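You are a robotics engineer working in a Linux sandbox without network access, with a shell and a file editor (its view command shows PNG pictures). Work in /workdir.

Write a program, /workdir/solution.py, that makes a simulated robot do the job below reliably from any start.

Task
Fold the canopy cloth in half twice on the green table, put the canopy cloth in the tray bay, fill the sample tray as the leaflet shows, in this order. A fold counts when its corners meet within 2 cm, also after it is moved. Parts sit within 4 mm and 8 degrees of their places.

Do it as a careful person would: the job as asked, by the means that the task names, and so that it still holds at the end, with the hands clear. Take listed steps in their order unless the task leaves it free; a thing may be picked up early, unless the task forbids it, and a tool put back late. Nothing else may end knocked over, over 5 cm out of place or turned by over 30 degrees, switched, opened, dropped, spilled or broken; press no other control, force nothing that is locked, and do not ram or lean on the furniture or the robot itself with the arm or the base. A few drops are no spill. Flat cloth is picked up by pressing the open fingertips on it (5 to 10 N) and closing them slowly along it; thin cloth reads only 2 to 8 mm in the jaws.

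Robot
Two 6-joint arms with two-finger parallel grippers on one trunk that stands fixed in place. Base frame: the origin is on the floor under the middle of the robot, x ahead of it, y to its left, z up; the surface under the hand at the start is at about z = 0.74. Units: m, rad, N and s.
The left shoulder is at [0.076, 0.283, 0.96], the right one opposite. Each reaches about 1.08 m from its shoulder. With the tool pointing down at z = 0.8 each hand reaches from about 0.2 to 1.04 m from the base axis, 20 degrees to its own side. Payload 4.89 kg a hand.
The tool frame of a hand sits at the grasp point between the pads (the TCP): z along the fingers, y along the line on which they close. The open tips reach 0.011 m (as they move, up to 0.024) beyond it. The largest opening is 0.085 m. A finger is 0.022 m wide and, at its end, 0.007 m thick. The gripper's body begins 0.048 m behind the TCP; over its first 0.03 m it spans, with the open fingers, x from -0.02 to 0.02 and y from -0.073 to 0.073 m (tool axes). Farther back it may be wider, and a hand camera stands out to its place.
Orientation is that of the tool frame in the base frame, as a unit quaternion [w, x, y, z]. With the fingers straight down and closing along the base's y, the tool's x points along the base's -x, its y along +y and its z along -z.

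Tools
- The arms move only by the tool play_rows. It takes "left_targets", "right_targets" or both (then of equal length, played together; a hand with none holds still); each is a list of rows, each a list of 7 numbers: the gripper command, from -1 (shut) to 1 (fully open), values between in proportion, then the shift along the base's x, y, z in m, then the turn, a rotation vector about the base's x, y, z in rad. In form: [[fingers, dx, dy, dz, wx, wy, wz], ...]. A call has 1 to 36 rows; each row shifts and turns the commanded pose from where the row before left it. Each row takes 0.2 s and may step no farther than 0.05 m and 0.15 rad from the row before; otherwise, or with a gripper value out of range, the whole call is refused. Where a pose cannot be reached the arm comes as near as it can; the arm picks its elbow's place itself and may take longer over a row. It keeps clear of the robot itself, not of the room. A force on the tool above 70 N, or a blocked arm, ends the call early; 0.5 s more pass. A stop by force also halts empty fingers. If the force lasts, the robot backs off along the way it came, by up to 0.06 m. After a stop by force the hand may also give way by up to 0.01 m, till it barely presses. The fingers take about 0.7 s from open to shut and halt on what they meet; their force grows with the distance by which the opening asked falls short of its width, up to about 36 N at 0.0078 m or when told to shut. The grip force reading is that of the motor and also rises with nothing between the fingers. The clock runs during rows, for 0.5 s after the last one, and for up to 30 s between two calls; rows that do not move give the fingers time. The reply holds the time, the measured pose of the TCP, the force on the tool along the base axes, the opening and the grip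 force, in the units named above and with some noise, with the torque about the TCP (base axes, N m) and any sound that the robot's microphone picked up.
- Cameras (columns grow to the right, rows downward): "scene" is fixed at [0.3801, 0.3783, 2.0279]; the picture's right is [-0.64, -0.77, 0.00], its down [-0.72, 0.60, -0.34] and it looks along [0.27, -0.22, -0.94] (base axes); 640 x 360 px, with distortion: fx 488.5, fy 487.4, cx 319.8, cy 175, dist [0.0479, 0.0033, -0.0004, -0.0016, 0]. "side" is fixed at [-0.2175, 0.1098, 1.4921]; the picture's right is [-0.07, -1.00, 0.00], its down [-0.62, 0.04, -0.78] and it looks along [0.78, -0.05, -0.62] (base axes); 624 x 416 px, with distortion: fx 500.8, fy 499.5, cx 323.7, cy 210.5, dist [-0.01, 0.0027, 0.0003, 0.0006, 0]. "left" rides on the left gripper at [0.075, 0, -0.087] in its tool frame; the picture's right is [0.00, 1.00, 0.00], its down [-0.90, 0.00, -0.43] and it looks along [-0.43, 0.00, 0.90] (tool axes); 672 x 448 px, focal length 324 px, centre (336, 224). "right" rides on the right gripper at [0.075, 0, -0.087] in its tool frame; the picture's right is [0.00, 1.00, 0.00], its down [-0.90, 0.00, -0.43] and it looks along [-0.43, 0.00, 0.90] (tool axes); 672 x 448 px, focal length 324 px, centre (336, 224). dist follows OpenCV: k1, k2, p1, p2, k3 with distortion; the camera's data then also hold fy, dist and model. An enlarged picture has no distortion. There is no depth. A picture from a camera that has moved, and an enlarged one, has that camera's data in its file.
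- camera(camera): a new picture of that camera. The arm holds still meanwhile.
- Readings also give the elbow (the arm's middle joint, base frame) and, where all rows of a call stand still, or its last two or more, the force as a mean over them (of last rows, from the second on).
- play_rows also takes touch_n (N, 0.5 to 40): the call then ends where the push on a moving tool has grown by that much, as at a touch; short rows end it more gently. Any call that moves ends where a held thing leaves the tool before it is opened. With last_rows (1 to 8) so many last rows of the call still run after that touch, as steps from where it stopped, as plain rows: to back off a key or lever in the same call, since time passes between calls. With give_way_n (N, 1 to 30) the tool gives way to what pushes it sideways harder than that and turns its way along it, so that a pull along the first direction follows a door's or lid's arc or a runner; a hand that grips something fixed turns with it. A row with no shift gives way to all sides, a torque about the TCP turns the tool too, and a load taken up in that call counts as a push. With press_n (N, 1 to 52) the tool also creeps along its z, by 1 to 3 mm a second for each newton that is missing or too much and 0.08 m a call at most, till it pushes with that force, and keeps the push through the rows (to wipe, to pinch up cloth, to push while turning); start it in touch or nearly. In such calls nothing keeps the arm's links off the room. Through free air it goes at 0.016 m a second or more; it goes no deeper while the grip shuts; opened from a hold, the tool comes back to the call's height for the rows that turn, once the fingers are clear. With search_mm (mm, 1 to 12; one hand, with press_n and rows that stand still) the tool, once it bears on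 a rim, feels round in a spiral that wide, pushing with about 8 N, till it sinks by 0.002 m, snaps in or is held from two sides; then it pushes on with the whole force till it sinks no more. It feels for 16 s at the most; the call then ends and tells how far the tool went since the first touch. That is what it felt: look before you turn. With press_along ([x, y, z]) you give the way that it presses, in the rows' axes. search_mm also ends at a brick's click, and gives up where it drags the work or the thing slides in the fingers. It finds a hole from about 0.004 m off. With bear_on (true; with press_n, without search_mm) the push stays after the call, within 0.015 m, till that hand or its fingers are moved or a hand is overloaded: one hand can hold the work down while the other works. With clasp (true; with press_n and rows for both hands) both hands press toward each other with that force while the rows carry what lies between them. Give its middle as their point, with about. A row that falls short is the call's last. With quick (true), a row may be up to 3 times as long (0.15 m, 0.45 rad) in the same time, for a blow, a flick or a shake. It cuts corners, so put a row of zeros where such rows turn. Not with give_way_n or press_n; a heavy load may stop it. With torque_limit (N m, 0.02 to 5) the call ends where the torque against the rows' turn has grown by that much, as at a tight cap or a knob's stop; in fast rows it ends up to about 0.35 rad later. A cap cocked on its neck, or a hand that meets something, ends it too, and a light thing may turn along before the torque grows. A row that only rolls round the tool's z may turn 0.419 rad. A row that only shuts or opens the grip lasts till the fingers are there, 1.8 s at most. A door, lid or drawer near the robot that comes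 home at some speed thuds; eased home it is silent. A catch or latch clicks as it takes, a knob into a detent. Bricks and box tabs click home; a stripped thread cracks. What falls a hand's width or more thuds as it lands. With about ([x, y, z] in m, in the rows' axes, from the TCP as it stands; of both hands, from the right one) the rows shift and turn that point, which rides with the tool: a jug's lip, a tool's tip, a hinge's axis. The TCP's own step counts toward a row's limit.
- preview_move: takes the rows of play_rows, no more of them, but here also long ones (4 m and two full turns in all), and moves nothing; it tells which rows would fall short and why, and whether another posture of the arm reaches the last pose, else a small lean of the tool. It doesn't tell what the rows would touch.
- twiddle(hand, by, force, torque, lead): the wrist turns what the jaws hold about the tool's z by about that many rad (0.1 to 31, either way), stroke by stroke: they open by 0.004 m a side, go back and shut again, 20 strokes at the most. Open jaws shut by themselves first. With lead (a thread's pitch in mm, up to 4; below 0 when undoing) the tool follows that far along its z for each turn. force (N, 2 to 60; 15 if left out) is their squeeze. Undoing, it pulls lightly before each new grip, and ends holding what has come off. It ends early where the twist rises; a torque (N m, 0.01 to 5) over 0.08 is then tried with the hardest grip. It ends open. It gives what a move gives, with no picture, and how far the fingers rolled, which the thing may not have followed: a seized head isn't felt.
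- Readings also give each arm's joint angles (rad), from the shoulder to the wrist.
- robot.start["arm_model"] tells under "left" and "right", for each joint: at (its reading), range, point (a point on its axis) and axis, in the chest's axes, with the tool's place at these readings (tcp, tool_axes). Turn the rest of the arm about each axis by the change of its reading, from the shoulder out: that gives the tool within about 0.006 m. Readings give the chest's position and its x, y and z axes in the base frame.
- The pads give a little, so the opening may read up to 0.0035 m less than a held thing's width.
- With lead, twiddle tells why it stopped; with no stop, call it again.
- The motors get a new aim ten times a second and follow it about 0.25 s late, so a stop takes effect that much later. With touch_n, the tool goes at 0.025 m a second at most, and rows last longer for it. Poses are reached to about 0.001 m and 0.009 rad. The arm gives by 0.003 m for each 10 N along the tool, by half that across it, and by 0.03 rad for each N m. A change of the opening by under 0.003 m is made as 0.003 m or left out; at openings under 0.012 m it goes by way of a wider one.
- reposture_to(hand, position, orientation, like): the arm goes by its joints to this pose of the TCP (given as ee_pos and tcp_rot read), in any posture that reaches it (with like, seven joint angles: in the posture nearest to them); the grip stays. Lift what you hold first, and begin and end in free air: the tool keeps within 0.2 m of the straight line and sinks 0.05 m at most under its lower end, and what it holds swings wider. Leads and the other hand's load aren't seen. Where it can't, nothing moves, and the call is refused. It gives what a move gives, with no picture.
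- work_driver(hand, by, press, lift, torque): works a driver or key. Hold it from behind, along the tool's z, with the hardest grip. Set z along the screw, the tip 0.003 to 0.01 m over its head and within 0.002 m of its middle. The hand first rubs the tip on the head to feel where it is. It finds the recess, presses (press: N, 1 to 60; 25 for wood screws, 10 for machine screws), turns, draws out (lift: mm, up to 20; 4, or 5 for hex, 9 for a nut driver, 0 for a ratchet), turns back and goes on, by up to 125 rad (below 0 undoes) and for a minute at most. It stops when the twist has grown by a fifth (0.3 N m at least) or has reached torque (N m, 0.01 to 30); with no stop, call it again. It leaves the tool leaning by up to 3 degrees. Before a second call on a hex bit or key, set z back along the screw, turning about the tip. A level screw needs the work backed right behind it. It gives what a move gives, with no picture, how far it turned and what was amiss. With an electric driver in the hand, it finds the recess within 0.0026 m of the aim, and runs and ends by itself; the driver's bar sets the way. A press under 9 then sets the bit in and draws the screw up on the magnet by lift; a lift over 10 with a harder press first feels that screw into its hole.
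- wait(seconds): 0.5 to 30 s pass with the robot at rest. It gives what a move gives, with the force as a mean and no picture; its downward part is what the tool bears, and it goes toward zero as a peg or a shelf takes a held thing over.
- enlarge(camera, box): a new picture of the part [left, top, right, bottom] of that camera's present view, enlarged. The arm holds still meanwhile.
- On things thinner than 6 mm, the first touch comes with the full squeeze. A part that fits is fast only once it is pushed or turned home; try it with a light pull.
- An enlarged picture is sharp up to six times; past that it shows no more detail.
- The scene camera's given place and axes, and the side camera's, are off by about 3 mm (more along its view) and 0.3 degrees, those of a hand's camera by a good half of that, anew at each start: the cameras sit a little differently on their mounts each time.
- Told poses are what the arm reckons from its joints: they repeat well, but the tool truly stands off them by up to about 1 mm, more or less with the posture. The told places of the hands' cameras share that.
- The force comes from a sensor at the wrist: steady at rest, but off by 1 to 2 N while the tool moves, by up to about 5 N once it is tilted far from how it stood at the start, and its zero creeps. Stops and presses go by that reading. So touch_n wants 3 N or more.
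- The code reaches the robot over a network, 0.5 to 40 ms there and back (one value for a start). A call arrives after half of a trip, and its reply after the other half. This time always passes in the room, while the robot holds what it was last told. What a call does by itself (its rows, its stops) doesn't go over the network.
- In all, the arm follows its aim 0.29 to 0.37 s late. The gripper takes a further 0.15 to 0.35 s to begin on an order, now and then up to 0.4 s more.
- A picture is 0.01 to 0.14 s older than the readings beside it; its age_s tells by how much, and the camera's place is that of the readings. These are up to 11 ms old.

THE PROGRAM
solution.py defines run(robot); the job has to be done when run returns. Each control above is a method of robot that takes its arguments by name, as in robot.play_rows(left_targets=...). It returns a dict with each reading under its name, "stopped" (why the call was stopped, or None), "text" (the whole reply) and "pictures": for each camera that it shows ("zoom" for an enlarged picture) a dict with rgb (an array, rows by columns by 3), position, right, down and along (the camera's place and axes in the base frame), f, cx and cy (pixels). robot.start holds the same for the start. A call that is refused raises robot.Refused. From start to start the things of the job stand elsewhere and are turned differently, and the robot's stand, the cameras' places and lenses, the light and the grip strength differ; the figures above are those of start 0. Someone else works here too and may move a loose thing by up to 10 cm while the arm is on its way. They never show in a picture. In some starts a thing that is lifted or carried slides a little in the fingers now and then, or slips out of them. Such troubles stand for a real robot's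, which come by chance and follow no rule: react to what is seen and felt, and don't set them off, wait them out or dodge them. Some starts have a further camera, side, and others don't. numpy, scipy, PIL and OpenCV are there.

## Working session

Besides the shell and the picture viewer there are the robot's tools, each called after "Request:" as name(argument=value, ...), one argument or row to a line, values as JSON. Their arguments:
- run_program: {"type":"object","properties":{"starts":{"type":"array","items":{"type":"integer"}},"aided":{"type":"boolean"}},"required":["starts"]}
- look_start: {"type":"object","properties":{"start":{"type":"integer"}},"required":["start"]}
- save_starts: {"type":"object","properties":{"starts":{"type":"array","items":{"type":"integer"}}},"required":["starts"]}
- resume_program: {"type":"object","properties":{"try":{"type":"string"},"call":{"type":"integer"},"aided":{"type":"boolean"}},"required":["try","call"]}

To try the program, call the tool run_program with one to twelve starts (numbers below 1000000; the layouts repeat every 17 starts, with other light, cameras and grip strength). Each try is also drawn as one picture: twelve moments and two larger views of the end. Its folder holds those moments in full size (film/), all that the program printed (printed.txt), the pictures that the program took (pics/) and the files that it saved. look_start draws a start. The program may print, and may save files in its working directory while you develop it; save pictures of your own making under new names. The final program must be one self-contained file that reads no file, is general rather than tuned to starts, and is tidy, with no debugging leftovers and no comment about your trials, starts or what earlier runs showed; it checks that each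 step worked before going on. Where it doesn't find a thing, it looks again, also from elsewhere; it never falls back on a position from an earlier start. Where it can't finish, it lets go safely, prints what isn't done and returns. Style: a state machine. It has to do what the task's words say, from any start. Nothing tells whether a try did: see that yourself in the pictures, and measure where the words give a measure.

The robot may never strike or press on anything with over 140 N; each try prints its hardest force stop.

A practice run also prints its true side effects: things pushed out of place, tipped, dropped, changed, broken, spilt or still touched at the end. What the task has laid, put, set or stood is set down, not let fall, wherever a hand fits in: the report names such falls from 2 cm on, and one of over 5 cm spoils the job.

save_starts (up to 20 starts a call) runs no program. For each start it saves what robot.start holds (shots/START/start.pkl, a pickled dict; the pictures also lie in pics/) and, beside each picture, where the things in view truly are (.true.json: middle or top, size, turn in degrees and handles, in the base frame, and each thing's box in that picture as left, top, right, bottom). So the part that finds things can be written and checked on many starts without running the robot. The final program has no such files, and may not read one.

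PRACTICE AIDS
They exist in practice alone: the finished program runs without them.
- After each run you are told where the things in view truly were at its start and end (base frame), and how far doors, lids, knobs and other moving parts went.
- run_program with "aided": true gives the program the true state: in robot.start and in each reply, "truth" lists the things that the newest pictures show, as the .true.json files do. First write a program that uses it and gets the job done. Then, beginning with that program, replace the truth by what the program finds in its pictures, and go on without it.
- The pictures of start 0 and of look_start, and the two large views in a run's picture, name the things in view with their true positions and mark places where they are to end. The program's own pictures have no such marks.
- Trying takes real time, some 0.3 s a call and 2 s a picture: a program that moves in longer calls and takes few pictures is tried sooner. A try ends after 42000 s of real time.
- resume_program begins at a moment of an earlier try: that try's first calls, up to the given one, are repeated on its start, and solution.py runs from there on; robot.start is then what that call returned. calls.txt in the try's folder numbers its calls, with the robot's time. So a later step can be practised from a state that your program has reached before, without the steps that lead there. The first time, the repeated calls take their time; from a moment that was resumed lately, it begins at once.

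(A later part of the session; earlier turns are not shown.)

```bash
cd /workdir; cat src/e_parts.py
```

```text
# ---------------------------------------------------------------- seeing the parts

class Kind:
    """A sort of part: convex pieces of (height, radius) in mm, how far down the fingertips go, and its symmetry."""

    def __init__(self, pieces, hold, period=None):
        self.pieces = [np.vstack([Edges.ring((0, 0), r, z, 32).points for z, r in piece]) / 1000 for piece in pieces]
        self.z, self.r = np.vstack(pieces).T / 1000
        self.height, self.radius, self.hold, self.period = self.z[-1], self.r.max(), hold, period
        self.width = 2 * max(np.interp(hold, self.z, self.r), self.r[self.z >= hold].max())
        self.skin = np.vstack([Edges.ring((0, 0), np.interp(z, self.z, self.r), z, 12).points
                               for z in np.union1d(self.z, np.linspace(0, self.height, 8))])


KINDS = {
    "handle": Kind([[(0, 19.3), (1, 20), (60, 20), (78, 19.4)]], 0.055, 2 * np.pi),
    "runner": Kind([[(0, 14), (2, 15), (7, 15), (12, 10)], [(14, 9), (41, 9)], [(42, 11.2), (45, 11.2)]], 0.028, np.pi / 4),
    "knob": Kind([[(0, 15), (3, 16.3), (13, 17.7), (18, 18), (25, 17), (31, 13.7), (36, 7.5), (38, 1)]], 0.0135),
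    "ferrule": Kind([[(0, 9), (2, 9.5), (10, 9.5), (25, 8), (55, 4.3)]], 0.016),
    "finial": Kind([[(0, 11.5), (2, 12), (17, 12), (22, 10.8), (26, 8.3), (29, 4.3), (30, 1)]], 0.012),
}

# Bounds of log(red / green), log(blue / green) and log(brightness), each less that of the table.
COLOURS = {
    "red": [(0.9, 3.0), (-0.4, 0.5), (-3.0, 0.2)],
    "black": [(-0.25, 0.35), (-0.25, 0.5), (-4.0, -0.9)],
    "blue": [(-1.0, 0.1), (0.55, 2.0), (-2.0, 0.3)],
    "yellow": [(0.25, 0.7), (-3.0, -0.6), (-1.2, 0.5)],
    "white": [(0.1, 0.4), (0.05, 0.42), (-0.6, 2.0)],
    "brown": [(0.35, 0.8), (-0.4, 0.28), (-1.6, 0.2)],
    "pink": [(0.5, 0.95), (0.33, 0.8), (-0.6, 1.0)],
    "gold": [(0.1, 0.7), (-3.0, -0.5), (-1.8, 0.3)],
    "silver": [(0.1, 0.4), (0.05, 0.45), (-0.7, 2.0)],
    "teal": [(-1.5, -0.2), (0.1, 0.55), (-1.2, 0.4)],
}

# The leaflet's steps: each part with its socket. The handles' buttons face the tray's label.
LEAFLET = [("red", "handle", 0), ("black", "handle", 1), ("blue", "handle", 2), ("yellow", "handle", 3),
           ("black", "runner", 4), ("white", "runner", 7), ("brown", "knob", 5), ("pink", "knob", 6),
           ("brown", "ferrule", 8), ("gold", "ferrule", 11), ("silver", "finial", 9), ("teal", "finial", 10)]
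BUTTON_HEADING = -np.pi / 2

# Half of the wire clip on a handle's top, whose closed end points to the button.
CLIP = np.array([(8.5, 0), (7.5, 4), (4.5, 6.5), (1, 7.3), (-3.5, 6.5), (-6.5, 4.7), (-8.3, 3), (-10.3, 4.5)]) / 1000


class Tints:
    """What a view shows: where the table or the tray's plate is bare, and where something strange covers them."""

    def __init__(self, view, tray, things=()):
        self.view = view.without(things)
        self.shades = np.sqrt(cv2.GaussianBlur(view.rgb.astype(np.float32), (0, 0), 1.0) / 255)
        green, colours = greenness(view.rgb), log_colours(view.rgb, 0.7)
        pixels = np.stack(np.meshgrid(np.arange(view.width), np.arange(view.height)), -1)
        if (green > 0.7).mean() > 0.05:
            tray.table_colour = np.median(colours[green > 0.7], 0)
        red, mid, blue = (colours - tray.table_colour).transpose(2, 0, 1)
        self.values = np.stack([red - mid, blue - mid, (red + mid + blue) / 3], -1)
        plate, vague = self._on_tray(tray, pixels)
        on_table = inside(view.ground(pixels), TABLE - 0.008) & (view.ray(pixels)[..., 2] < 0)
        self.judged = (on_table & ~vague | (green > 0.7)).astype(np.float32)
        self.bare = np.maximum(green * (self.values[..., 2] > -1.0), plate) * self.judged
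        self.strange = self.judged - self.bare

    def _on_tray(self, tray, pixels):
        """The pixels that show the bare plate, and those of the tray on which a part would not stand out."""
        spots = tray.frame.from_base(self.view.ground(pixels, PLATE))[..., :2]
        over = inside(spots, TRAY + 0.008) | inside(tray.frame.from_base(self.view.ground(pixels)), TRAY + 0.004)
        label = inside(spots, (0.103, 0.018), (0, -0.171))
        plain = inside(spots, (0.186, 0.172), (0, -0.086)) & ~label
        for centre, radius in SOCKETS:
            plain[over] &= np.linalg.norm(spots[over] - centre, axis=-1) > radius + 0.002
        sample = self.values[plain & (self.view.free > 0)]
        off = self.values - (np.median(sample, 0) if len(sample) > 200 else [0.25, 0.28, -0.2])
        tint = np.hypot(off[..., 0], off[..., 1])
        clear = (tint > 0.3 + 0.25 * label) | (off[..., 2] > 0.3) & ~label
        cloth = (spots[..., 1] > -0.005) & (off[..., 1] - off[..., 0] > 0.15)
        return plain & (tint < 0.2) & (np.abs(off[..., 2] + 0.25) < 0.55), over & (cloth | ~plain & ~clear)

    def match(self, colour):
        low, high = np.array(COLOURS[colour], np.float32).T
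        return cv2.inRange(self.values, low, high) / np.float32(255) * self.strange

    def strange_area(self, centre, reach):
        """How much of the table around centre is covered by something unknown."""
        grid = Grid(centre[:2] - reach, centre[:2] + reach, 0.002)
        points = grid.points()
        covered = self.view.shows(points) & (self.view.sample(points, self.strange) > 0.7) & inside(points, TABLE - 0.03)
        return ndimage.binary_opening(covered, iterations=2).sum() * grid.step ** 2


class Part:
    """One of the samples: where its foot is, if that is known, where its axis points, and how it is turned."""

    SLIDING, TUMBLING = np.array([1, 1, 0, 0, 0]), np.ones(5)

    def __init__(self, colour, kind, socket):
        self.name, self.colour, self.kind, self.socket = f"{colour} {kind}", colour, KINDS[kind], socket
        self.foot, self.axes, self.turn = None, np.eye(3), None
        self.seated = False
        self.not_at = []

    def placed(self, points):
        return self.foot + np.asarray(points) @ self.axes.T

    def points(self):
        return self.placed(self.kind.skin)

    def middle(self):
        return self.placed(0.45 * self.kind.height * UP)

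    def tilt(self):
        return float(np.arccos(np.clip(self.axes[2, 2], -1, 1)))

    def block(self):
        span = self.kind.height * self.axes[:2, 2]
        return Block(self.foot[:2] + span / 2, (norm(span), 0.0), self.points()[:, 2].max(), heading(span), self.kind.radius)

    def posed(self, middle, axes):
        """A copy of the part with its middle there."""
        part = copy.copy(self)
        part.foot, part.axes, part.turn = middle - 0.45 * self.kind.height * axes[:, 2], axes, None
        return part

    def standing(self, foot):
        return self.posed(foot + 0.45 * self.kind.height * UP, np.eye(3))

    def inverted(self):
        return self.posed(self.placed(0.55 * self.kind.height * UP), self.axes * [1, -1, -1])

    def take_pose(self, other):
        self.foot, self.axes, self.turn = other.foot, other.axes, other.turn

    # -- fitting its outline

    def _nudged(self, change):
        """A copy that is shifted, and tipped so that its ends shift by as much, about its middle."""
        spin = Rotation.from_rotvec(self.axes[:, :2] @ change[3:] / (0.5 * self.kind.height))
        return self.posed(self.middle() + change[:3], spin.as_matrix() @ self.axes)

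    def _outline(self, view, spacing):
        """Points on its outline in the view, in its own axes, and their outward normals in the picture."""
        rims = []
        for piece in self.kind.pieces:
            pixels = view.pixel(self.placed(piece))
            order = cv2.convexHull(pixels.astype(np.float32), returnPoints=False)[:, 0]
            sides = pixels[np.roll(order, -1)] - pixels[order]
            lengths = np.linalg.norm(sides, axis=1) + 1e-9
            rims.append((piece[order], pixels[order], sides[:, ::-1] * [1, -1] / lengths[:, None], lengths))
        found = []
        for points, _, normals, lengths in rims:
            marks = np.interp(np.arange(0, lengths.sum(), spacing), np.cumsum([0, *lengths]), np.arange(len(lengths) + 1))
            k = marks.astype(int) % len(lengths)
            points = points[k] + (marks % 1)[:, None] * (np.roll(points, -1, 0) - points)[k]
            pixels = view.pixel(self.placed(points))[:, None]
            outer = np.all([((pixels - corners) * out).sum(-1).max(1) > -0.3 for _, corners, out, _ in rims], 0)
            found.append(np.hstack([points, normals[k]])[outer])
        return np.hsplit(np.vstack(found), [3])

    def _probe(self, tints, cover, reach):
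        """Across each point of its outline, how well the edge would fit at 81 steps; and the steps per change of pose."""
        view = tints.view
        scale = view.focal[0] / max((self.middle() - view.eye) @ view.axes[2], 0.05)
        points, normals = self._outline(view, 0.0015 * scale)
        pixels, step = view.pixel(self.placed(points)), scale * reach / 28
        probes = (pixels[:, None] + step * np.arange(-40, 41)[:, None] * normals[:, None]).astype(np.float32)
        shades, cover, free = (cv2.remap(image, probes, None, cv2.INTER_LINEAR) for image in (tints.shades, cover, view.free))
        blur = max(0.8, 1.0 / step)
        slope = np.linalg.norm(ndimage.gaussian_filter1d(shades, blur, 1, order=1), axis=-1) * blur
        edge = np.clip((slope - ndimage.gaussian_filter1d(slope, 3 * blur, 1)) / 0.008 - 0.25, 0, 1)
        edge = ndimage.gaussian_filter1d(ndimage.maximum_filter1d(edge, 5, 1), 1.5, 1)
        band = int(np.clip(0.003 * scale / step, 4, 12))
        region = ndimage.correlate1d(cover, [1 / band] * band + [0] + [-1 / band] * band, 1)
        seen = ndimage.minimum_filter1d(free, 9, 1)
        moves = [((view.pixel(self._nudged(1e-4 * way).placed(points)) - pixels) * normals).sum(1) for way in np.eye(5)]
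        return seen * (edge + 0.6 * region) / 1.6, seen[:, 40], np.array(moves) / (1e-4 * step)

    def fitted(self, sights, reaches, freedom):
        """A copy of the part whose outline fits these (Tints, cover) best, near its pose; and how well, 1 at best."""
        part, score, chance = self, 0.0, np.random.default_rng(0)
        for reach in reaches:
            merits, seen, moves = zip(*[part._probe(tints, cover, reach) for tints, cover in sights])
            merits, seen, moves = np.vstack(merits), np.concatenate(seen), np.hstack(moves)
            best, spread = np.zeros(5), 0.35 * reach * freedom
            for _ in range(4):
                changes = np.vstack([best, best + spread * chance.standard_normal((200, 5))])
                steps = np.clip(np.rint(40 + changes @ moves), 0, 80).astype(int)
                scores = merits[np.arange(len(merits)), steps].sum(1) / max(seen.sum(), 0.4 * len(seen))
                scores -= 0.02 * (np.linalg.norm(changes, axis=1) / reach) ** 2
                best, score, spread = changes[scores.argmax()], scores.max(), 0.45 * spread
            part = part._nudged(best)
        return part, float(score)

    def covers(self, sights):
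        """Each of these Tints with a picture of how likely the part is what it shows."""
        return [(tints, 0.4 * tints.strange + 0.6 * tints.match(self.colour)) for tints in sights]

    # -- finding it

    def _colour_score(self, sights, grid, levels, heights):
        """For each cell, how much of the part's colour shows at these heights over it: 1 at best, under 0 if bare."""
        total, weight = 0.0, 0.0
        near, wide = 0.4 * self.kind.radius / grid.step, int(6 * (self.kind.radius + self.kind.height / 4) / grid.step)
        for tints in sights:
            layers = np.dstack([tints.match(self.colour), tints.bare, tints.judged]) * tints.view.free[..., None]
            for z in heights:
                hits, bare, seen = tints.view.sample(grid.points() + (levels + z)[..., None] * UP, layers).transpose(2, 0, 1)
                total += cv2.GaussianBlur(hits - 0.7 * bare, (0, 0), near) - 2 * cv2.blur(hits, (wide, wide))
                weight += cv2.GaussianBlur(seen, (0, 0), near)
        return total / np.maximum(weight, len(heights))

    def find(self, sights, tray):
        """Puts the part, upright, where its colour and shape show best; False if they show nowhere."""
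        grid = Grid([-0.3, FRONT], TABLE / 2, 0.003)
        points, covers = grid.points(), self.covers(sights)
        levels = PLATE * (tray.block().beside(points) < 0)
        score = np.maximum(*(self._colour_score(sights, grid, levels, heights)
                             for heights in (np.array([0.3, 0.6, 0.9]) * self.kind.height, [self.kind.radius])))
        for spot in self.not_at:
            score[np.linalg.norm(points[..., :2] - spot[:2], axis=-1) < 0.025] = 0
        found = []
        for _ in range(4):
            _, top, _, cell = cv2.minMaxLoc(score)
            if top < 0.08:
                break
            part, shape = self.standing(at(grid.place(cell), levels[cell[::-1]])).fitted(covers, (0.02, 0.01), self.SLIDING)
            unmoved = self.foot is not None and norm(part.foot - self.foot) < 0.012
            found.append((top + shape + 0.3 * unmoved, len(found), part))
            score[np.linalg.norm(points[..., :2] - grid.place(cell), axis=-1) < 0.025] = 0
        self.foot = None
        if found:
            self.take_pose(max(found)[2])
        return bool(found)

    def examine(self, sights):
        """Finds how the part lies near its place from close pictures from several sides; gives how well that fits."""
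        covers = self.covers(sights)
        grid = Grid(self.middle()[:2] - 0.051, self.middle()[:2] + 0.051, 0.003)
        cells = np.array([grid.points(z) for z in np.arange(0.003, 0.08, 0.003)])
        votes = sum(tints.view.sample(cells.reshape(-1, cells.shape[2], 3), (cover - 2 * tints.bare) * tints.view.free)
                    for tints, cover in covers).reshape(cells.shape[:3])
        votes = ndimage.gaussian_filter(np.maximum(votes, 0) ** 2, 0.3 * self.kind.radius / grid.step)
        labels, _ = ndimage.label(votes >= 0.6 * votes.max())
        middle = cells[labels == labels.flat[votes.argmax()]].mean(0)
        starts = [Rotation.from_euler("yz", [tilt, 360 * k / count], degrees=True).as_matrix()
                  for tilt, count in ((0, 1), (45, 6), (90, 12), (135, 6), (180, 1)) for k in range(count)]
        parts = [self.posed(middle, axes) for axes in starts]
        for reaches, kept in (((0.014, 0.01), 7), ((0.01, 0.006, 0.004), 3), ((0.004, 0.003), 1)):
            fits = sorted((part.fitted(covers, reaches, self.TUMBLING) for part in parts), key=lambda fit: -fit[1])
            parts = [part for part, _ in fits[:kept]]
        self.take_pose(parts[0])
        return fits[0][1]

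    # -- its turn

    def clip_turn(self, view):
        """Where the wire clip on a handle's top points, and how clearly it shows."""
        half = np.vstack([np.linspace(a, b, 4) for a, b in zip(CLIP, CLIP[1:])])
        wire = np.vstack([half, half * [1, -1]])
        grid = Grid([-0.015] * 2, [0.015] * 2, 0.0002)
        top = cv2.GaussianBlur(view.sample(self.placed(grid.points(self.kind.height - 0.001)), brightness(view.rgb)), (0, 0), 1.5)
        shifts = Grid([-0.0024] * 2, [0.0024] * 2, 0.0003).points()[..., :2].reshape(-1, 1, 2)
        shine, turn = max((grid.read(top, shifts + turned(wire, turn)).mean(1).max(), turn)
                          for turn in np.radians(np.arange(0, 360, 1.5)))
        return turn, shine - np.median(top)

    def notch_turn(self, view):
        """Where one of the eight notches in a runner's foot points."""
        ring = Edges.ring(self.foot, 0.0138, self.foot[2] + 0.005, 192)
        angles = np.arctan2(ring.normals[:, 1], ring.normals[:, 0])
        facing = np.clip(np.cos(angles - heading(view.eye - self.foot)) + 0.5, 0, 1)
        shade = view.sample(ring.points[None], log_colours(view.rgb, 1.0))[0].mean(-1)
        shade = (shade - ndimage.uniform_filter1d(shade, 24, mode="wrap")) * facing
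        return float(np.angle(-shade @ np.exp(8j * angles))) / 8


def find_parts(parts, views, tray, things):
    """Finds the loose parts, the biggest first; what a found one covers counts no more for the others."""
    sights = [Tints(view, tray, things + [part for part in parts if part.seated]) for view in views]
    for part in sorted(parts, key=lambda part: (-part.kind.radius * part.kind.height, part.colour == "black")):
        if not part.seated and part.find(sights, tray):
            for tints in sights:
                tints.view.hide(part.middle() + 0.85 * (part.points() - part.middle()))
```

```bash
cd /workdir; cat src/f_fill.py; cat src/g_job.py
```

```text
# ---------------------------------------------------------------- handling the parts

class Hold:
    """How the hand holds a part: its yaw and lean at the table, and its yaw at the socket if it can go there."""

    def __init__(self, yaw, lean, socket_yaw):
        self.yaw, self.lean, self.socket_yaw = yaw, lean, socket_yaw


class Filler:
    """Takes the parts from the table and sets them into their sockets."""

    HAND = "right"
    CLEAR = 0.1
    BITE = 0.012
    TO_OPEN, TO_LET_GO = 0.01, 0.005

    def __init__(self, rig, tray):
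        self.rig, self.tray = rig, tray
        self.parts = [Part(*step) for step in LEAFLET]

    def furniture(self):
        return [self.rig.blocks[name] for name in ("tray", "leaflet")]

    def note_places(self):
        """Brings the things that the arms keep clear of up to date."""
        blocks = self.rig.blocks
        blocks.pop("parts", None)
        blocks["tray"] = self.tray.block()
        blocks["plate"] = Block(self.tray.frame.origin, TRAY, PLATE, self.tray.frame.yaw)
        for part in self.parts:
            blocks.pop(part.name, None)
            if part.foot is not None:
                blocks[part.name] = part.block()

    def socket(self, part):
        return self.tray.place(SOCKETS[part.socket][0], FLOOR)

    def pose(self, part, foot, yaw, lean=(0.0, 0.0)):
        """The hand's pose on the part when that has its foot there."""
        pose = Pose(foot + (part.kind.hold + self.BITE) * UP, yaw, lean)
        return pose.backed(finger_length(part.kind.width) - self.BITE)

    def above(self, part, foot, yaw, lean=(0.0, 0.0)):
        return self.pose(part, at(foot, self.CLEAR), yaw, lean)

    def travel(self, pose, **options):
        """Takes the hand to a pose high over the table, by the front if the leaflet is in the way."""
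        rig, start = self.rig, self.rig.pose(self.HAND)
        top = max(start.p[2], pose.p[2])
        if max(start.p[1], pose.p[1]) < -0.03:
            return rig.go(self.HAND, pose, **options)
        front = [end.placed([end.p[0] + 0.02 * (end.p[1] > -0.03), min(end.p[1], -0.03), top]) for end in (start, pose)]
        return rig.go(self.HAND, *front, pose, **options)

    def survey(self, spots):
        rig, views = self.rig, []
        for spot in spots:
            bearing = rig.bearing(self.HAND, at(spot, 0))
            rig.make_way(self.HAND, rig.facing(self.HAND, at(spot, 0), 0.45, np.pi * (np.cos(bearing) < 0)), JAW_MAX)
            views.append(rig.view(self.HAND))
        return views

    # -- choosing the hold

    def _room(self, part, foot, yaw, lean, spare, without=()):
        """The least gap for the hand on and over the part, or -1 if it does not reach there."""
        rig, poses = self.rig, [self.pose(part, foot, yaw, lean), self.above(part, foot, yaw, lean)]
        if not all(rig.reaches(self.HAND, pose) for pose in poses):
            return -1.0
        return min(rig.room(self.HAND, pose, part.kind.width + spare, [part.name, "plate", *without]) for pose in poses)

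    def socket_yaws(self, part, yaw):
        """The yaws at the socket that turn the part as the leaflet shows, if it is taken at this yaw."""
        period = part.kind.period
        if period is None or part.turn is None:
            return self.tray.frame.yaw + np.radians(np.arange(0, 360, 15))
        return yaw + self.tray.frame.yaw + BUTTON_HEADING - part.turn + np.arange(0, 2 * np.pi - 0.01, period)

    def choose_hold(self, part):
        """The hold with the most room, upright and fit for the socket if there is one; None if there is none."""
        rig, socket, options = self.rig, self.socket(part), []
        bearing, now = rig.bearing(self.HAND, part.foot), rig.pose(self.HAND)
        roll = wrap(now.yaw - rig.bearing(self.HAND, now.p))
        yaws = bearing + np.radians(np.arange(0, 360, 7.5))
        if part.kind is KINDS["handle"] and part.turn is not None:
            yaws = part.turn + np.radians([side * off + half for off in (0, 15, 30, 40, 44) for side in (1, -1) for half in (0, 180)])
        for yaw in yaws:
            way = toward(yaw) * np.sign(np.cos(yaw - bearing))
            for lean in np.arange(0.0, 0.95, 0.05):
                room = self._room(part, part.foot, yaw, lean * way, self.TO_OPEN)
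                if room > -1:
                    break
            if room > 0.0015:
                options.append((min(room, 0.01) - 0.03 * lean - 0.001 * abs(wrap(yaw - bearing) - roll), yaw, lean * way))
        best, rooms = (-np.inf, None), {}
        for merit, yaw, lean in options:
            best = max(best, (merit - 1, Hold(yaw, lean, None)), key=lambda option: option[0])
            for end in [] if lean.any() else self.socket_yaws(part, yaw):
                if end not in rooms:
                    rooms[end] = self._room(part, socket, end, lean, self.TO_LET_GO, ["tray"])
                if rooms[end] > 0.0005:
                    twist = abs(wrap(end - rig.bearing(self.HAND, socket)) - wrap(yaw - bearing))
                    best = max(best, (merit + min(rooms[end], 0.008) - 0.0005 * twist, Hold(yaw, lean, end)), key=lambda option: option[0])
        return best[1]

    def free_spot(self, part, hold):
        """(foot, yaw, lean) for setting the held part down where the hand can take it again from any side, or None."""
        rig = self.rig
        spots = Grid([-0.1, FRONT + 0.04], [TABLE[0] / 2 - 0.04, 0.03], 0.02).points().reshape(-1, 3)
        space = np.min([block.beside(spots) for name, block in rig.blocks.items() if name not in ("table", part.name)], 0)
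        cost = np.linalg.norm(spots - self.socket(part), axis=1) - 10 * np.minimum(space, 0.08)
        for foot in spots[np.argsort(cost)]:
            bearing = rig.bearing(self.HAND, foot)
            if all(rig.reaches(self.HAND, self.above(part, foot + at(0.02 * toward(bearing), 0), bearing + turn)) for turn in (-2, 0, 2)):
                for turn in np.radians([0, 30, -30, 60, -60, 90, -90]):
                    yaw = hold.yaw + turn
                    if self._room(part, foot, yaw, turned(hold.lean, turn), self.TO_OPEN) > 0.005:
                        return foot, yaw, turned(hold.lean, turn)
        return None

    # -- the moves

    def sight(self, part, hold):
        """Looks at the part from over it; False if it, or what stands around it, is not as it was known."""
        rig = self.rig
        self.travel(self.above(part, part.foot, hold.yaw, hold.lean), jaws=JAW_MAX)
        view = rig.view(self.HAND)
        others = [other for other in self.parts if other is not part and other.foot is not None]
        known, grid = part.foot, Grid(part.foot[:2] - 0.12, part.foot[:2] + 0.12, 0.003)
        if not part.find([Tints(view, self.furniture() + others)], grid) or norm(part.foot - known) > 0.015:
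            return False
        if not part.fit(rig.view(self.HAND, view.box(part.points(0.008))).without(others)):
            return False
        return strange_area(view, self.furniture() + others + [part], part.foot, 0.07) < 0.00015

    def holds(self, part):
        return abs(self.rig.width(self.HAND) - part.kind.width + 0.002) < 0.005

    def pick(self, part, hold):
        """Takes the part and lifts it; False, with the hand open over it, if that fails."""
        rig = self.rig
        pose, above = self.pose(part, part.foot, hold.yaw, hold.lean), self.above(part, part.foot, hold.yaw, hold.lean)
        opening = part.kind.width + self.TO_OPEN
        rig.go(self.HAND, pose.moved((0.09 - part.kind.hold) * UP), jaws=opening)
        rig.set_jaws({self.HAND: opening})
        if rig.go(self.HAND, pose, touch_n=5):
            rig.set_jaws({self.HAND: part.kind.width - 0.011})
            if self.holds(part) and rig.go(self.HAND, above, speed=0.12) and self.holds(part):
                return True
            rig.set_jaws({self.HAND: opening})
        rig.go(self.HAND, rig.pose(self.HAND).placed(at(rig.pose(self.HAND).p, above.p[2])), speed=0.12)
        return False

    def let_go(self, part):
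        rig = self.rig
        rig.set_jaws({self.HAND: rig.width(self.HAND) + self.TO_LET_GO + 0.001})
        pose = rig.pose(self.HAND)
        rig.go(self.HAND, pose.moved(0.03 * UP), speed=0.06)
        rig.go(self.HAND, pose.moved(self.CLEAR * UP))

    def set_down(self, part, foot, yaw, lean):
        """Stands the held part on the table."""
        rig, pose = self.rig, self.pose(part, foot, yaw, lean)
        if self.travel(self.above(part, foot, yaw, lean), speed=0.18) and rig.go(self.HAND, pose.moved(0.025 * UP)):
            rig.go(self.HAND, pose.moved(-0.005 * UP), touch_n=3)
        self.let_go(part)
        part.foot, part.turn = foot, None

    def see_tray(self, held=None):
        """Brings the tray's place up to date from where the hand is; False if it is not near where it was."""
        rig = self.rig
        things = [part for part in self.parts if part.foot is not None]
        view = rig.view(self.HAND).without(things)
        return self.tray.follow(view, (0.006, 0.003, 0.0015))

    def insert(self, part, yaw):
        """Lowers the held part into its socket, feeling for it if need be; False, lifted again, if it does not go in."""
        rig, pose = self.rig, self.pose(part, self.socket(part), yaw)
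        rig.go(self.HAND, pose.moved((self.CLEAR - 0.015) * UP), pose.moved(0.03 * UP), speed=0.12)
        rig.go(self.HAND, pose.moved(-0.003 * UP), touch_n=3)
        if rig.pose(self.HAND).p[2] - pose.p[2] > 0.006 and self.holds(part):
            rig.play({self.HAND: [rig.row(self.HAND)] * 3}, press_n=8, search_mm=5)
        if rig.pose(self.HAND).p[2] - pose.p[2] < 0.009 and self.holds(part):
            return True
        rig.go(self.HAND, rig.pose(self.HAND).placed(pose.p + self.CLEAR * UP), speed=0.12)
        return False


# ---------------------------------------------------------------- the job

class Job:
    """The state machine: each state does one step, checks it and returns the next state."""

    OVERVIEW = (121, 0, 551, 287)

    def __init__(self, robot):
        self.rig = Rig(robot)
        self.tray = Tray()
        self.spreader = Spreader(self.rig, self.tray)
        self.folder = Folder(self.rig, self.tray)
        self.scooper = Scooper(self.rig, self.tray)
        self.filler = Filler(self.rig, self.tray)
        self.part = self.hold = None
        self.sheet = None
        self.cloth_place = np.array([-0.06, -0.13])
        self.smoothed = False
        self.tries = collections.Counter()
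        self.undone = []

    def run(self):
        state = self.find_work_place
        while state:
            state = state()

    def spent(self, step, most):
        """Counts a try at this step; True once there have been too many."""
        self.tries[step] += 1
        return self.tries[step] > most

    def give_up(self, reason):
        self.undone.append(reason)
        return self.finish

    # -- the work place

    def find_work_place(self):
        rig = self.rig
        views = [View(rig.robot.start["pictures"]["scene"], rig.frame)]
        frame = find_table(views)
        if frame is None:
            rig.move({hand: [rig.pose(hand).moved(0.15 * UP)] for hand in HANDS})
            frame = find_table([rig.view(camera) for camera in rig.robot.start["pictures"]])
        if frame is None:
            self.undone.append("the green table was not found")
            return None
        rig.frame = frame
        rig.blocks["table"] = Block((0, 0), TABLE, 0.0)
        rig.blocks["parts"] = Block((0.475, 0.0), (0.26, 0.66), 0.08)
        rig.move({hand: [rig.pose(hand).moved(max(0.32 - rig.pose(hand).p[2], 0) * UP)] for hand in HANDS})
        return self.find_tray

    def find_tray(self):
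        rig = self.rig
        for target in ((0.1, -0.08), (0.25, -0.12), (-0.1, -0.1)):
            rig.make_way("left", rig.facing("left", at(target, 0), 0.62, np.pi / 2), JAW_MAX)
            error = table_error(rig.view("left"))
            if error:
                rig.frame = Frame(rig.frame.to_base(error.origin), rig.frame.yaw + error.yaw)
            view = rig.view("left")
            leaflet = Leaflet.search(view)
            if leaflet and self.tray.search(view):
                rig.blocks["leaflet"] = leaflet
                return self.calibrate
        return self.give_up("the sample tray and its leaflet were not found")

    def calibrate(self):
        """Finds how each hand's camera sits on its mount, from pictures of the sockets from several sides."""
        rig = self.rig
        for hand in HANDS:
            target, views = self.tray.place([0.0, -0.085], PLATE), []
            for turn, distance in ((-1.2, 0.42), (-1.2, 0.24), (0.0, 0.24), (1.2, 0.24)):
                rig.make_way(hand, rig.facing(hand, target, distance, rig.bearing(hand, target) + turn), JAW_MAX)
                views.append(rig.view(hand))
            rig.mounts[hand] = self.tray.calibrate(views)
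        rig.blocks["tray"] = self.tray.block()
        return self.inspect_flat

    # -- the cloth

    def see_cloth(self, distance=0.6, hand="left"):
        """Looks at the cloth from over it, from elsewhere if need be; False if it is not found."""
        rig = self.rig
        places = [self.cloth_place, (-0.05, -0.15), (0.2, -0.1), (-0.3, -0.1)]
        for _ in range(6):
            if not places:
                break
            place = places.pop(0)
            rig.make_way(hand, rig.facing(hand, at(place, 0), distance, np.pi / 2), JAW_MAX)
            self.sheet = Sheet(rig.view(hand, self.OVERVIEW), place, 0.28, self.tray)
            if self.sheet.found:
                self.cloth_place = self.sheet.middle
                if self.sheet.whole or norm(self.sheet.middle - place) < 0.01 and distance >= 0.6:
                    return True
                places.insert(0, self.sheet.middle)
            distance = 0.6
        return self.sheet.found

    def inspect_flat(self):
        if not self.see_cloth():
            return self.give_up("the cloth was not found")
        if self.sheet.area < 0.84 * SIDE ** 2:
            return self.spread
        if self.sheet.flaws().max() > 0.008 and not self.smoothed:
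            return self.smooth
        allowed = 0.012 + 0.0015 * self.tries["near miss"]
        if self.sheet.flaws().max() <= allowed and self.folder.grips(self.sheet, PINCH):
            return self.fold_once
        self.tries["near miss"] += self.spreader.laid
        return self.spread

    def spread(self):
        place = None if self.spent("spread", 15) else self.spreader.advance(self.sheet)
        if place is None:
            return self.give_up("the cloth could not be spread out")
        self.smoothed = not self.spreader.laid
        self.cloth_place = place
        return self.inspect_flat

    def smooth(self):
        corners, sides, flaws = self.sheet.corners(), self.sheet.sides(), self.sheet.flaws()
        for k in np.nonzero(flaws > 0.008)[0]:
            edges = [unit(corners[j % 4] - corners[k]) for j in (k + 1, k - 1)]
            for length, (along, aside) in zip(sides[[k, k - 1]], (edges, edges[::-1])):
                if length <= max(SIDE - 0.007, sides[[k, k - 1]].min()):
                    self.spreader.iron(corners[k], along, aside)
        self.smoothed = True
        return self.inspect_flat

    def fold_once(self):
        if self.spent("fold", 6):
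            return self.give_up("the cloth could not be folded")
        self.smoothed = False
        if not self.folder.fold(self.sheet, PINCH, 7):
            return self.inspect_flat
        self.cloth_place = np.array([self.folder.right_edge() - 0.14, -0.21])
        return self.turn_strip

    def turn_strip(self):
        rig = self.rig
        x = self.scooper.fold_place()
        rig.make_way("left", rig.facing("left", [x / 2, -0.255, 0.0], 0.35, np.pi / 2), JAW_MAX)
        view = rig.view("left")
        self.front, self.front2 = front_edge(view, x), front_edge(view, 0.0)
        if not self.see_cloth(0.45) or self.sheet.area > 0.6 * SIDE ** 2:
            return self.inspect_flat
        self.depth = self.sheet.sides()[[0, 2]].mean()
        self.cloth_place = np.array([x, self.front - Scooper.OVERHANG + self.depth / 2])
        self.folder.swing(self.sheet, -np.pi / 2, self.cloth_place)
        return self.fold_again

    def fold_again(self):
        if not self.see_cloth(0.5) or not self.scooper.fold(self.sheet, self.front, self.depth):
            return self.inspect_flat
        self.cloth_place = np.array([self.cloth_place[0], -0.26])
        return self.turn_packet

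    def turn_packet(self):
        if not self.see_cloth(0.35) or self.sheet.area > 0.35 * SIDE ** 2:
            return self.inspect_flat
        self.depth = self.sheet.sides()[[1, 3]].mean()
        self.cloth_place = np.array([0.0, self.front2 - Scooper.OVERHANG + self.depth / 2])
        self.folder.swing(self.sheet, np.pi, self.cloth_place)
        return self.stow

    def stow(self):
        self.see_cloth(0.35)
        if not self.scooper.stow(self.sheet, self.front2, self.depth):
            return self.give_up("the cloth could not be put in the bay")
        self.cloth_place = self.tray.place(BAY)[:2]
        return self.inspect_bay

    def inspect_bay(self):
        self.see_cloth(0.35, self.scooper.carrier())
        return self.survey

    # -- the parts

    def survey(self):
        filler = self.filler
        views = []
        for spots in (((0.45, 0.14), (0.45, -0.08), (0.45, -0.29)), ((0.15, -0.2), (0.0, -0.1), (0.5, 0.0))):
            views += filler.survey(spots)
            self.rig.blocks["leaflet"] = self.rig.blocks["leaflet"].refined(views[0])
            find_parts(filler.parts, views, filler.furniture())
            if all(part.foot is not None for part in filler.parts):
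                break
        filler.note_places()
        return self.sight_part

    def sight_part(self):
        filler = self.filler
        part = self.part = next((part for part in filler.parts if not part.seated), None)
        if part is None:
            return self.finish
        if self.spent(part.name, 8):
            return self.give_up(f"the {part.name} and the parts after it are not in the tray")
        hold = None if part.foot is None else filler.choose_hold(part)
        if hold is None or not filler.sight(part, hold):
            return self.survey
        filler.note_places()
        self.hold = filler.choose_hold(part)
        if self.hold is None or abs(wrap(self.hold.yaw - hold.yaw)) > 0.3:
            return self.sight_part
        return self.pick_part

    def pick_part(self):
        if not self.filler.pick(self.part, self.hold):
            return self.survey
        return self.set_aside if self.hold.socket_yaw is None else self.seat_part

    def set_aside(self):
        self.filler.set_down(self.part, *self.filler.free_spot(self.part, self.hold))
        self.filler.note_places()
        return self.sight_part

    def seat_part(self):
        filler, part, yaw = self.filler, self.part, self.hold.socket_yaw
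        if not filler.travel(filler.above(part, filler.socket(part), yaw), speed=0.18) or not filler.holds(part):
            return self.survey
        part.foot = at(filler.socket(part), filler.CLEAR)
        before = self.tray.frame.yaw
        filler.see_tray()
        self.hold.yaw = yaw + self.tray.frame.yaw - before
        if not filler.insert(part, self.hold.yaw):
            return self.set_aside if filler.holds(part) else self.survey
        filler.let_go(part)
        part.foot, part.seated = filler.socket(part), True
        self.tray.open.discard(part.socket)
        filler.note_places()
        return self.sight_part

    def finish(self):
        rig = self.rig
        rig.move({hand: [rig.rest(hand)] for hand in HANDS})
        for reason in self.undone:
            print("Not done:", reason)


def run(robot):
    Job(robot).run()
```

```bash
cd /workdir; cat src/dbg.py; cat src/x_parts.py; cat t22.py; cat fake3.py; cat build.sh
```

```text
import pickle, os, traceback
np.set_printoptions(precision=3, suppress=True, linewidth=200)
def start_no():
    try: return int(os.getcwd().split('start')[-1].split('_')[0].split('/')[0])
    except ValueError: return 0
PlainRig = Rig
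class Rig(PlainRig):
    def __init__(s, robot):
        PlainRig.__init__(s, robot); s.T = {}; s.n = 0; s.log = []; s.notes = open('notes.txt', 'w')
        for t in robot.start.get('truth') or []: s.T[t['name']] = t
        for h in HANDS: s.jaws[h] = s.width(h)
    def note(s, *a):
        print(s.n, round(s.last['time']), *a, file=s.notes, flush=True)
    def view(s, camera, box=None):
        v = PlainRig.view(s, camera, box)
        d = dict(v.__dict__); d['rgb'] = cv2.imencode('.png', v.rgb)[1]; d['free'] = cv2.imencode('.png', v.free)[1]
        T = {k: {a: (s.frame.from_base(b) if a in ('centre', 'top', 'own_corners') else b) for a, b in t.items()} for k, t in s.T.items()}
        pickle.dump((d, T, s.frame.yaw, {h: (s.pose(h).p, s.pose(h).yaw, s.pose(h).lean, s.width(h)) for h in HANDS}), open('view_%03d_%s.pkl' % (s.n, camera), 'wb'))
        return v
    def call(s, c, **k):
        r = PlainRig.call(s, c, **k); s.n += 1
        for t in r.get('truth') or []: s.T[t['name']] = t
        if c == 'play_rows':
            s.note(' '.join('%s %s F%s w%.1f' % (h[0], (s.tip(h) * 1000).round(), s.force(h).round(), s.width(h) * 1000) for h in HANDS if h + '_targets' in k), [x for x in k if 'targets' not in x])
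            for l in r['text'].split('\n'):
                if not l.startswith(('time', 'left_', 'right_', 'chest', 'left joints', 'right joints')) and 'as much as was asked' not in l: s.note('  !', l[:200])
        return r
    def corners(s):
        return s.frame.from_base(s.T['canopy cloth']['own_corners']) if 'canopy cloth' in s.T else None
    def cloth(s):
        if 'canopy cloth' not in s.T: return ''
        c = s.T['canopy cloth']; C = s.corners(); D = np.sort(np.linalg.norm(C[:, None] - C, axis=-1)[np.triu_indices(4, 1)])
        return '%s top%d pairs%s' % ((C * 1000).round().astype(int).tolist(), (c['top_z'] - .74) * 1000, (D[[0, 1, 5]] * 1000).round().astype(int).tolist())
    def snap(s, sh, tag):
        s.note('SNAP', tag, s.cloth(), *(('area%.2f' % (sh.area / SIDE ** 2), 'sides', (sh.sides() * 1000).round(), 'flaws', (sh.flaws() * 1000).round()) if sh.found else ()))
        pickle.dump((sh.__dict__ | {'grid': sh.grid.__dict__, 'stripes': sh.stripes.astype(np.float16), 'depth': None}, s.corners()), open('snap_%03d_%s.pkl' % (s.n, tag), 'wb'))
PlainFolder = Folder
class Folder(PlainFolder):
    def _centred(s, pose, sheet, view):
        q = PlainFolder._centred(s, pose, sheet, view); s.rig.note('CENTRE', ((q.p - pose.p) * 1000).round(1), 'lean', q.lean, s.rig.cloth()); return q
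    def pinch(s, grips, force):
        ok = PlainFolder.pinch(s, grips, force)
        for h in grips: s.rig.view(h)
        s.rig.note('PINCHED', s.rig.cloth()); return ok
    def _lay_poses(s, hand, x, yaw):
        r = PlainFolder._lay_poses(s, hand, x, yaw); s.rig.note('LAY', hand, r and r[3].lean); return r
PlainScooper = Scooper
class Scooper(PlainScooper):
    def spied(s, method, *a):
        rig = s.rig; play = rig.play; rig.note('FRONT', a[1:])
        def spy(rows, **k):
            ok = play(rows, **k); h = list(rows)[0]
            if rig.jaws[h] < 0.03 and len(rows) == 1: rig.view(h); rig.note('   ', rig.cloth())
            return ok
        rig.play = spy
        try: return method(s, *a)
        finally: del rig.play
    def stow(s, *a): return s.spied(PlainScooper.stow, *a)
    def fold(s, *a): return s.spied(PlainScooper.fold, *a)
PlainFiller = Filler
class Filler(PlainFiller):
    def truth(s, part):
        t = s.rig.T.get(part.name.replace(' ', ' sample '))
        return (s.rig.frame.from_base(t['centre']), np.radians(t['yaw']) - s.rig.frame.yaw, t['tilt']) if t else (np.zeros(3), 0, 0)
    def err(s, part):
        c, yaw, tilt = s.truth(part)
        if part.foot is None: return 'none'
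        return '%s%s%s' % (((part.foot - c)[:2] * 1000).round(1), '' if part.turn is None else ' turn%d' % np.degrees(wrap(part.turn - yaw, part.kind.period)), ' tilt%d' % tilt if tilt else '')
    def sight(s, part, hold):
        ok = PlainFiller.sight(s, part, hold); s.rig.note('SIGHT', part.name, ok, s.err(part), 'hold', round(hold.yaw, 2), hold.lean, hold.socket_yaw); return ok
    def pick(s, part, hold):
        ok = PlainFiller.pick(s, part, hold); s.rig.note('PICK', part.name, ok, 'w%.1f' % (s.rig.width('right') * 1000)); return ok
    def see_tray(s, *a):
        ok = PlainFiller.see_tray(s, *a); t = s.rig.T.get('sample tray', {'centre': np.zeros(3)})
        s.rig.note('TRAY', ok, (s.tray.frame.origin * 1000).round(1), round(np.degrees(s.tray.frame.yaw), 2), 'true', (s.rig.frame.from_base(t['centre']) * 1000).round(1)); return ok
    def insert(s, part, yaw):
        s.rig.note('HELD', part.name, (s.truth(part)[0] - s.rig.pose('right').p).round(4) * 1000, s.truth(part)[2])
        ok = PlainFiller.insert(s, part, yaw); s.rig.note('INSERT', part.name, ok, ((s.rig.pose('right').p - s.pose(part, s.socket(part), yaw).p) * 1000).round(1)); return ok
plain_end = strip_end
def strip_end(view, frame):
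    f = plain_end(view, frame); print('END', ((f.origin - frame.origin) * 1000).round(), (f.origin * 1000).round(), round(f.yaw, 2)); return f
def run_no():
    try: return int(os.getcwd().split('/')[-1][:3])
    except ValueError: return 0
def resumed(robot):
    J = DJob(robot); rig = J.rig
    rig.call('camera', camera='scene'); t = rig.T['green table']; yaw = np.radians(t['yaw'])
    rig.frame = Frame(t['top'], wrap(yaw + np.pi * (np.array(t['top'][:2]) @ left_of(toward(yaw)) < 0)))
    t = rig.T['sample tray']; J.tray.frame = Frame(at(rig.frame.from_base(t['centre']), 0), wrap(np.radians(t['yaw']) - rig.frame.yaw, np.pi))
    rig.blocks.update({'table': Block((0, 0), TABLE, 0.0), 'parts': Block((0.475, 0.0), (0.26, 0.66), 0.08), 'tray': J.tray.block()})
    t = rig.T.get('leaflet'); rig.blocks['leaflet'] = Leaflet(Frame(at(rig.frame.from_base(t['centre']) - [0, 0.0965, 0], 0), np.radians(t['yaw']) - rig.frame.yaw)) if t else Leaflet(Frame([0.12, 0.095, 0], 0))
    J.cloth_place = rig.corners().mean(0)[:2] - [0, 0.05]
    return J
class DJob(Job):
    def see_cloth(s, *a):
        ok = Job.see_cloth(s, *a); s.rig.snap(s.sheet, s.before[:9] + '-' + s.now[:9])
        if ok: s.hist.append('%.2f' % (s.sheet.area / SIDE ** 2) + ('/%d' % (s.sheet.flaws().max() * 1000) if s.sheet.area > .84 * SIDE ** 2 else ''))
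        if s.now not in ('inspect_flat',) and s.rig.cloth(): s.hist.append(s.rig.cloth().split('pairs')[1].replace(' ', ''))
        return ok
    def run(s, state=None, stop=()):
        state = state or s.find_work_place; s.hist = []; s.now = ''
        try:
            while state and state.__name__ not in stop:
                s.before, s.now = s.now, state.__name__; s.rig.note('STATE', s.now, s.rig.mounts if s.before == 'calibrate' else '')
                if s.now not in ('inspect_flat', 'find_work_place', 'find_tray', 'calibrate', 'spread'): s.hist.append({'sight_part': '.', 'pick_part': 'p', 'seat_part': 'S', 'set_aside': 'A'}.get(s.now, s.now))
                state = state()
                if s.now in ('turn_strip', 'turn_packet', 'fold_again') and state == s.inspect_flat: break
                if s.now == 'survey': s.rig.note('SURVEY', *[p.name + ' ' + s.filler.err(p) + ';' for p in s.filler.parts if not p.seated])
                if s.now == 'spread': s.hist.append('s' if s.spreader.slid else 'P%d' % len(s.spreader.known) if s.spreader.laid else 'miss')
        except Exception: print(traceback.format_exc()[-900:])
        print(' '.join(s.hist))
def run(robot):
    DJob(robot).run()
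def run(robot):
    J = DJob(robot); J.run(stop=('inspect_flat',))
    C = J.rig.frame.from_base(J.rig.T['canopy cloth']['corners'])[:, :2]
    J.rig.blocks['cloth'] = Block((C.min(0) + C.max(0)) / 2, np.ptp(C, axis=0), 0.04)
    J.run(J.survey)
# close upright fits on the saved sight views
from pdata import *
import re,time
g=load_src('a_base.py','b_scene.py','e_parts.py');globals().update({k:v for k,v in g.items() if k[0]!='_'})
def truth_parts(T,yaw):
    P=[]
    for c,k,s in LEAFLET:
        t=T.get(f'{c} sample {k}')
        if t: p=Part(c,k,s);p.foot=t['centre']-[0,0,p.kind.height/2];p.foot[2]=0 if p.foot[2]<.003 else p.foot[2];p.turn=np.radians(t['yaw'])-yaw;p.tl=t['tilt'];P.append(p)
    return P
def tray_of(T,yaw):
    tr=Tray();t=T['sample tray'];tr.frame=Frame(at(t['centre'],0),wrap(np.radians(t['yaw'])-yaw,np.pi));return tr
def leaflet_of(T,yaw):
    t=T['leaflet'];L=Frame(at(t['centre'],0),np.radians(t['yaw'])-yaw);return Leaflet(Frame(L.to_base([0,-.0965,0]),L.yaw))
def sights(pat):
    for d in sorted(glob.glob('runs/'+pat)):
        for l in open(d+'/notes.txt'):
            m=re.match(r'(\d+) \d+ SIGHT (\w+ \w+)',l)
            if m:
                v,T,H,yaw=loadv(f'{d}/view_{int(m[1]):03d}_right.pkl');v.__class__=View
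                if v.focal[0]>400: yield d[5:]+':'+m[1],m[2],v,T,yaw
if __name__=='__main__':
  rng=np.random.default_rng(1);R={};ims=[]
  for tag,name,v,T,yaw in sights(sys.argv[1]):
    P=truth_parts(T,yaw);p=[q for q in P if q.name==name][0];tr=tray_of(T,yaw)
    c=p.covers([Tints(v,tr,[q for q in P if q is not p]+[leaflet_of(T,yaw)])]);E=[];t0=time.time()
    for k in range(4):
        q,s=p.standing(p.foot+at(rng.uniform(-.005,.005,2),0)).fitted(c,(.012,.005,.002),Part.SLIDING);E.append((q.foot-p.foot)[:2]*1000)
    E=np.array(E);w=unit((p.foot-v.eye)[:2]);e=np.median(E,0);x=''
    if 'handle' in name: a,sh=q.clip_turn(v);x='t%d sh%.2f'%(np.degrees(wrap(a-p.turn)),sh)
    if 'runner' in name: x='t%d'%np.degrees(wrap(q.notch_turn(v)-p.turn,np.pi/4))
    R.setdefault(name,[]).append('%s%.1f,%.1f~%.1f s%.2f %s'%('LYING ' if p.tl>10 else '',e@w,e@left_of(w),np.abs(E-e).max(),s,x)+(' '+tag if np.abs(E-e).max()>.7 or norm(e)>2.6 else ''))
  for k in R: print(k,' | '.join(R[k]))
# dry run of the parts phase with a crude render: python3 fake3.py START
from fake import *
g={};exec(compile(open('/workdir/solution.py').read(),'solution.py','exec'),g)
os.chdir('/workdir/tmp')
RGB=dict(red=(170,30,35),black=(25,25,28),blue=(25,55,150),yellow=(190,160,20),white=(200,200,200),brown=(95,58,40),pink=(220,130,175),gold=(110,90,15),silver=(170,170,170),teal=(20,120,130))
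for n in map(int,sys.argv[1:]):
    F=g['Frame'](*table(n));TF=g['Frame']([.225,-.118,0],0);TT={k.replace(' sample',''):t for k,t in start_truth(n).items()}
    PP=[g['Part'](*p) for p in g['LEAFLET']]
    for p in PP: p.foot=g['at'](F.from_base(TT[p.name]['centre']),0)
    held=[None]
    def render(d):
        v=g['View'](d,F);u=np.stack(np.meshgrid(np.arange(672),np.arange(448)),-1);ins=g['inside'];P=v.ground(u);im=np.zeros((448,672,3),np.uint8)+70
        im[ins(P,(1.2,.68))]=(110,150,105);im[ins(P,(.42,.3),(.05,.26))]=220
        Q=TF.from_base(v.ground(u,.018));im[ins(Q,(.212,.37))]=(60,63,72);im[ins(Q,(.2,.182),(0,-.0875))]=130
        for c,r in g['SOCKETS']: im[np.linalg.norm(Q[...,:2]-c,axis=-1)<r]=50
        for p in sorted(PP,key=lambda p:-np.linalg.norm(p.foot-v.eye)):
            if ((p.points()-v.eye)@v.axes[2]).min()<.02: continue
            for z,r,z2,r2 in zip(p.kind.z,p.kind.r,p.kind.z[1:],p.kind.r[1:]):
                q=np.vstack([g['Edges'].ring(p.foot,r,p.foot[2]+z,36).points,g['Edges'].ring(p.foot,r2,p.foot[2]+z2,36).points])
                cv2.fillConvexPoly(im,cv2.convexHull((np.clip(v.pixel(q),-9999,9999)*16).astype(np.int32)),RGB[p.colour],cv2.LINE_AA,4)
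        return cv2.GaussianBlur(im,(0,0),.7)
    fk=Fake(n,render);fk.st['left_width']=fk.st['right_width']=.085
    old=fk.play_rows
    def pr(**k):
        p0=np.array(fk.st['right_ee_pos']);t=k.pop('touch_n',None)
        r=old(**k)
        if J.rig.frame.yaw and 'right_targets' in k:
            J.rig.last=r;tip=J.rig.tip('right');w=fk.st['right_width']
            if held[0]: held[0].foot=held[0].foot+F.from_base(fk.st['right_ee_pos'])-F.from_base(p0)
            if held[0] and w>held[0].kind.width: held[0].foot[2]=max(held[0].foot[2],0);held[0]=None
            for p in PP:
                if not held[0] and np.linalg.norm(p.foot+[0,0,p.kind.hold]-tip)<.02 and w<p.kind.width: held[0]=p
            if held[0]: fk.st['right_width']=r['right_width']=held[0].kind.width-.002
            p=J.rig.pose('right')
            if not J.rig.reaches('right',p): print('   unreachable',J.now,p.p,np.array(J.rig.posture('right',p)[:3]))
        return r
    fk.play_rows=pr
    J=g['DJob'](fk);print('start',n);J.run(stop=('inspect_flat',));J.run(J.survey);print(round(fk.st['time']),'s',J.rig.n,'calls')
#!/bin/bash
# build.sh a b c -> solution.py ; stdin appended if "-" is given
cd /workdir/src; cat "$@" > /workdir/solution.py; python3 -m py_compile /workdir/solution.py
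```

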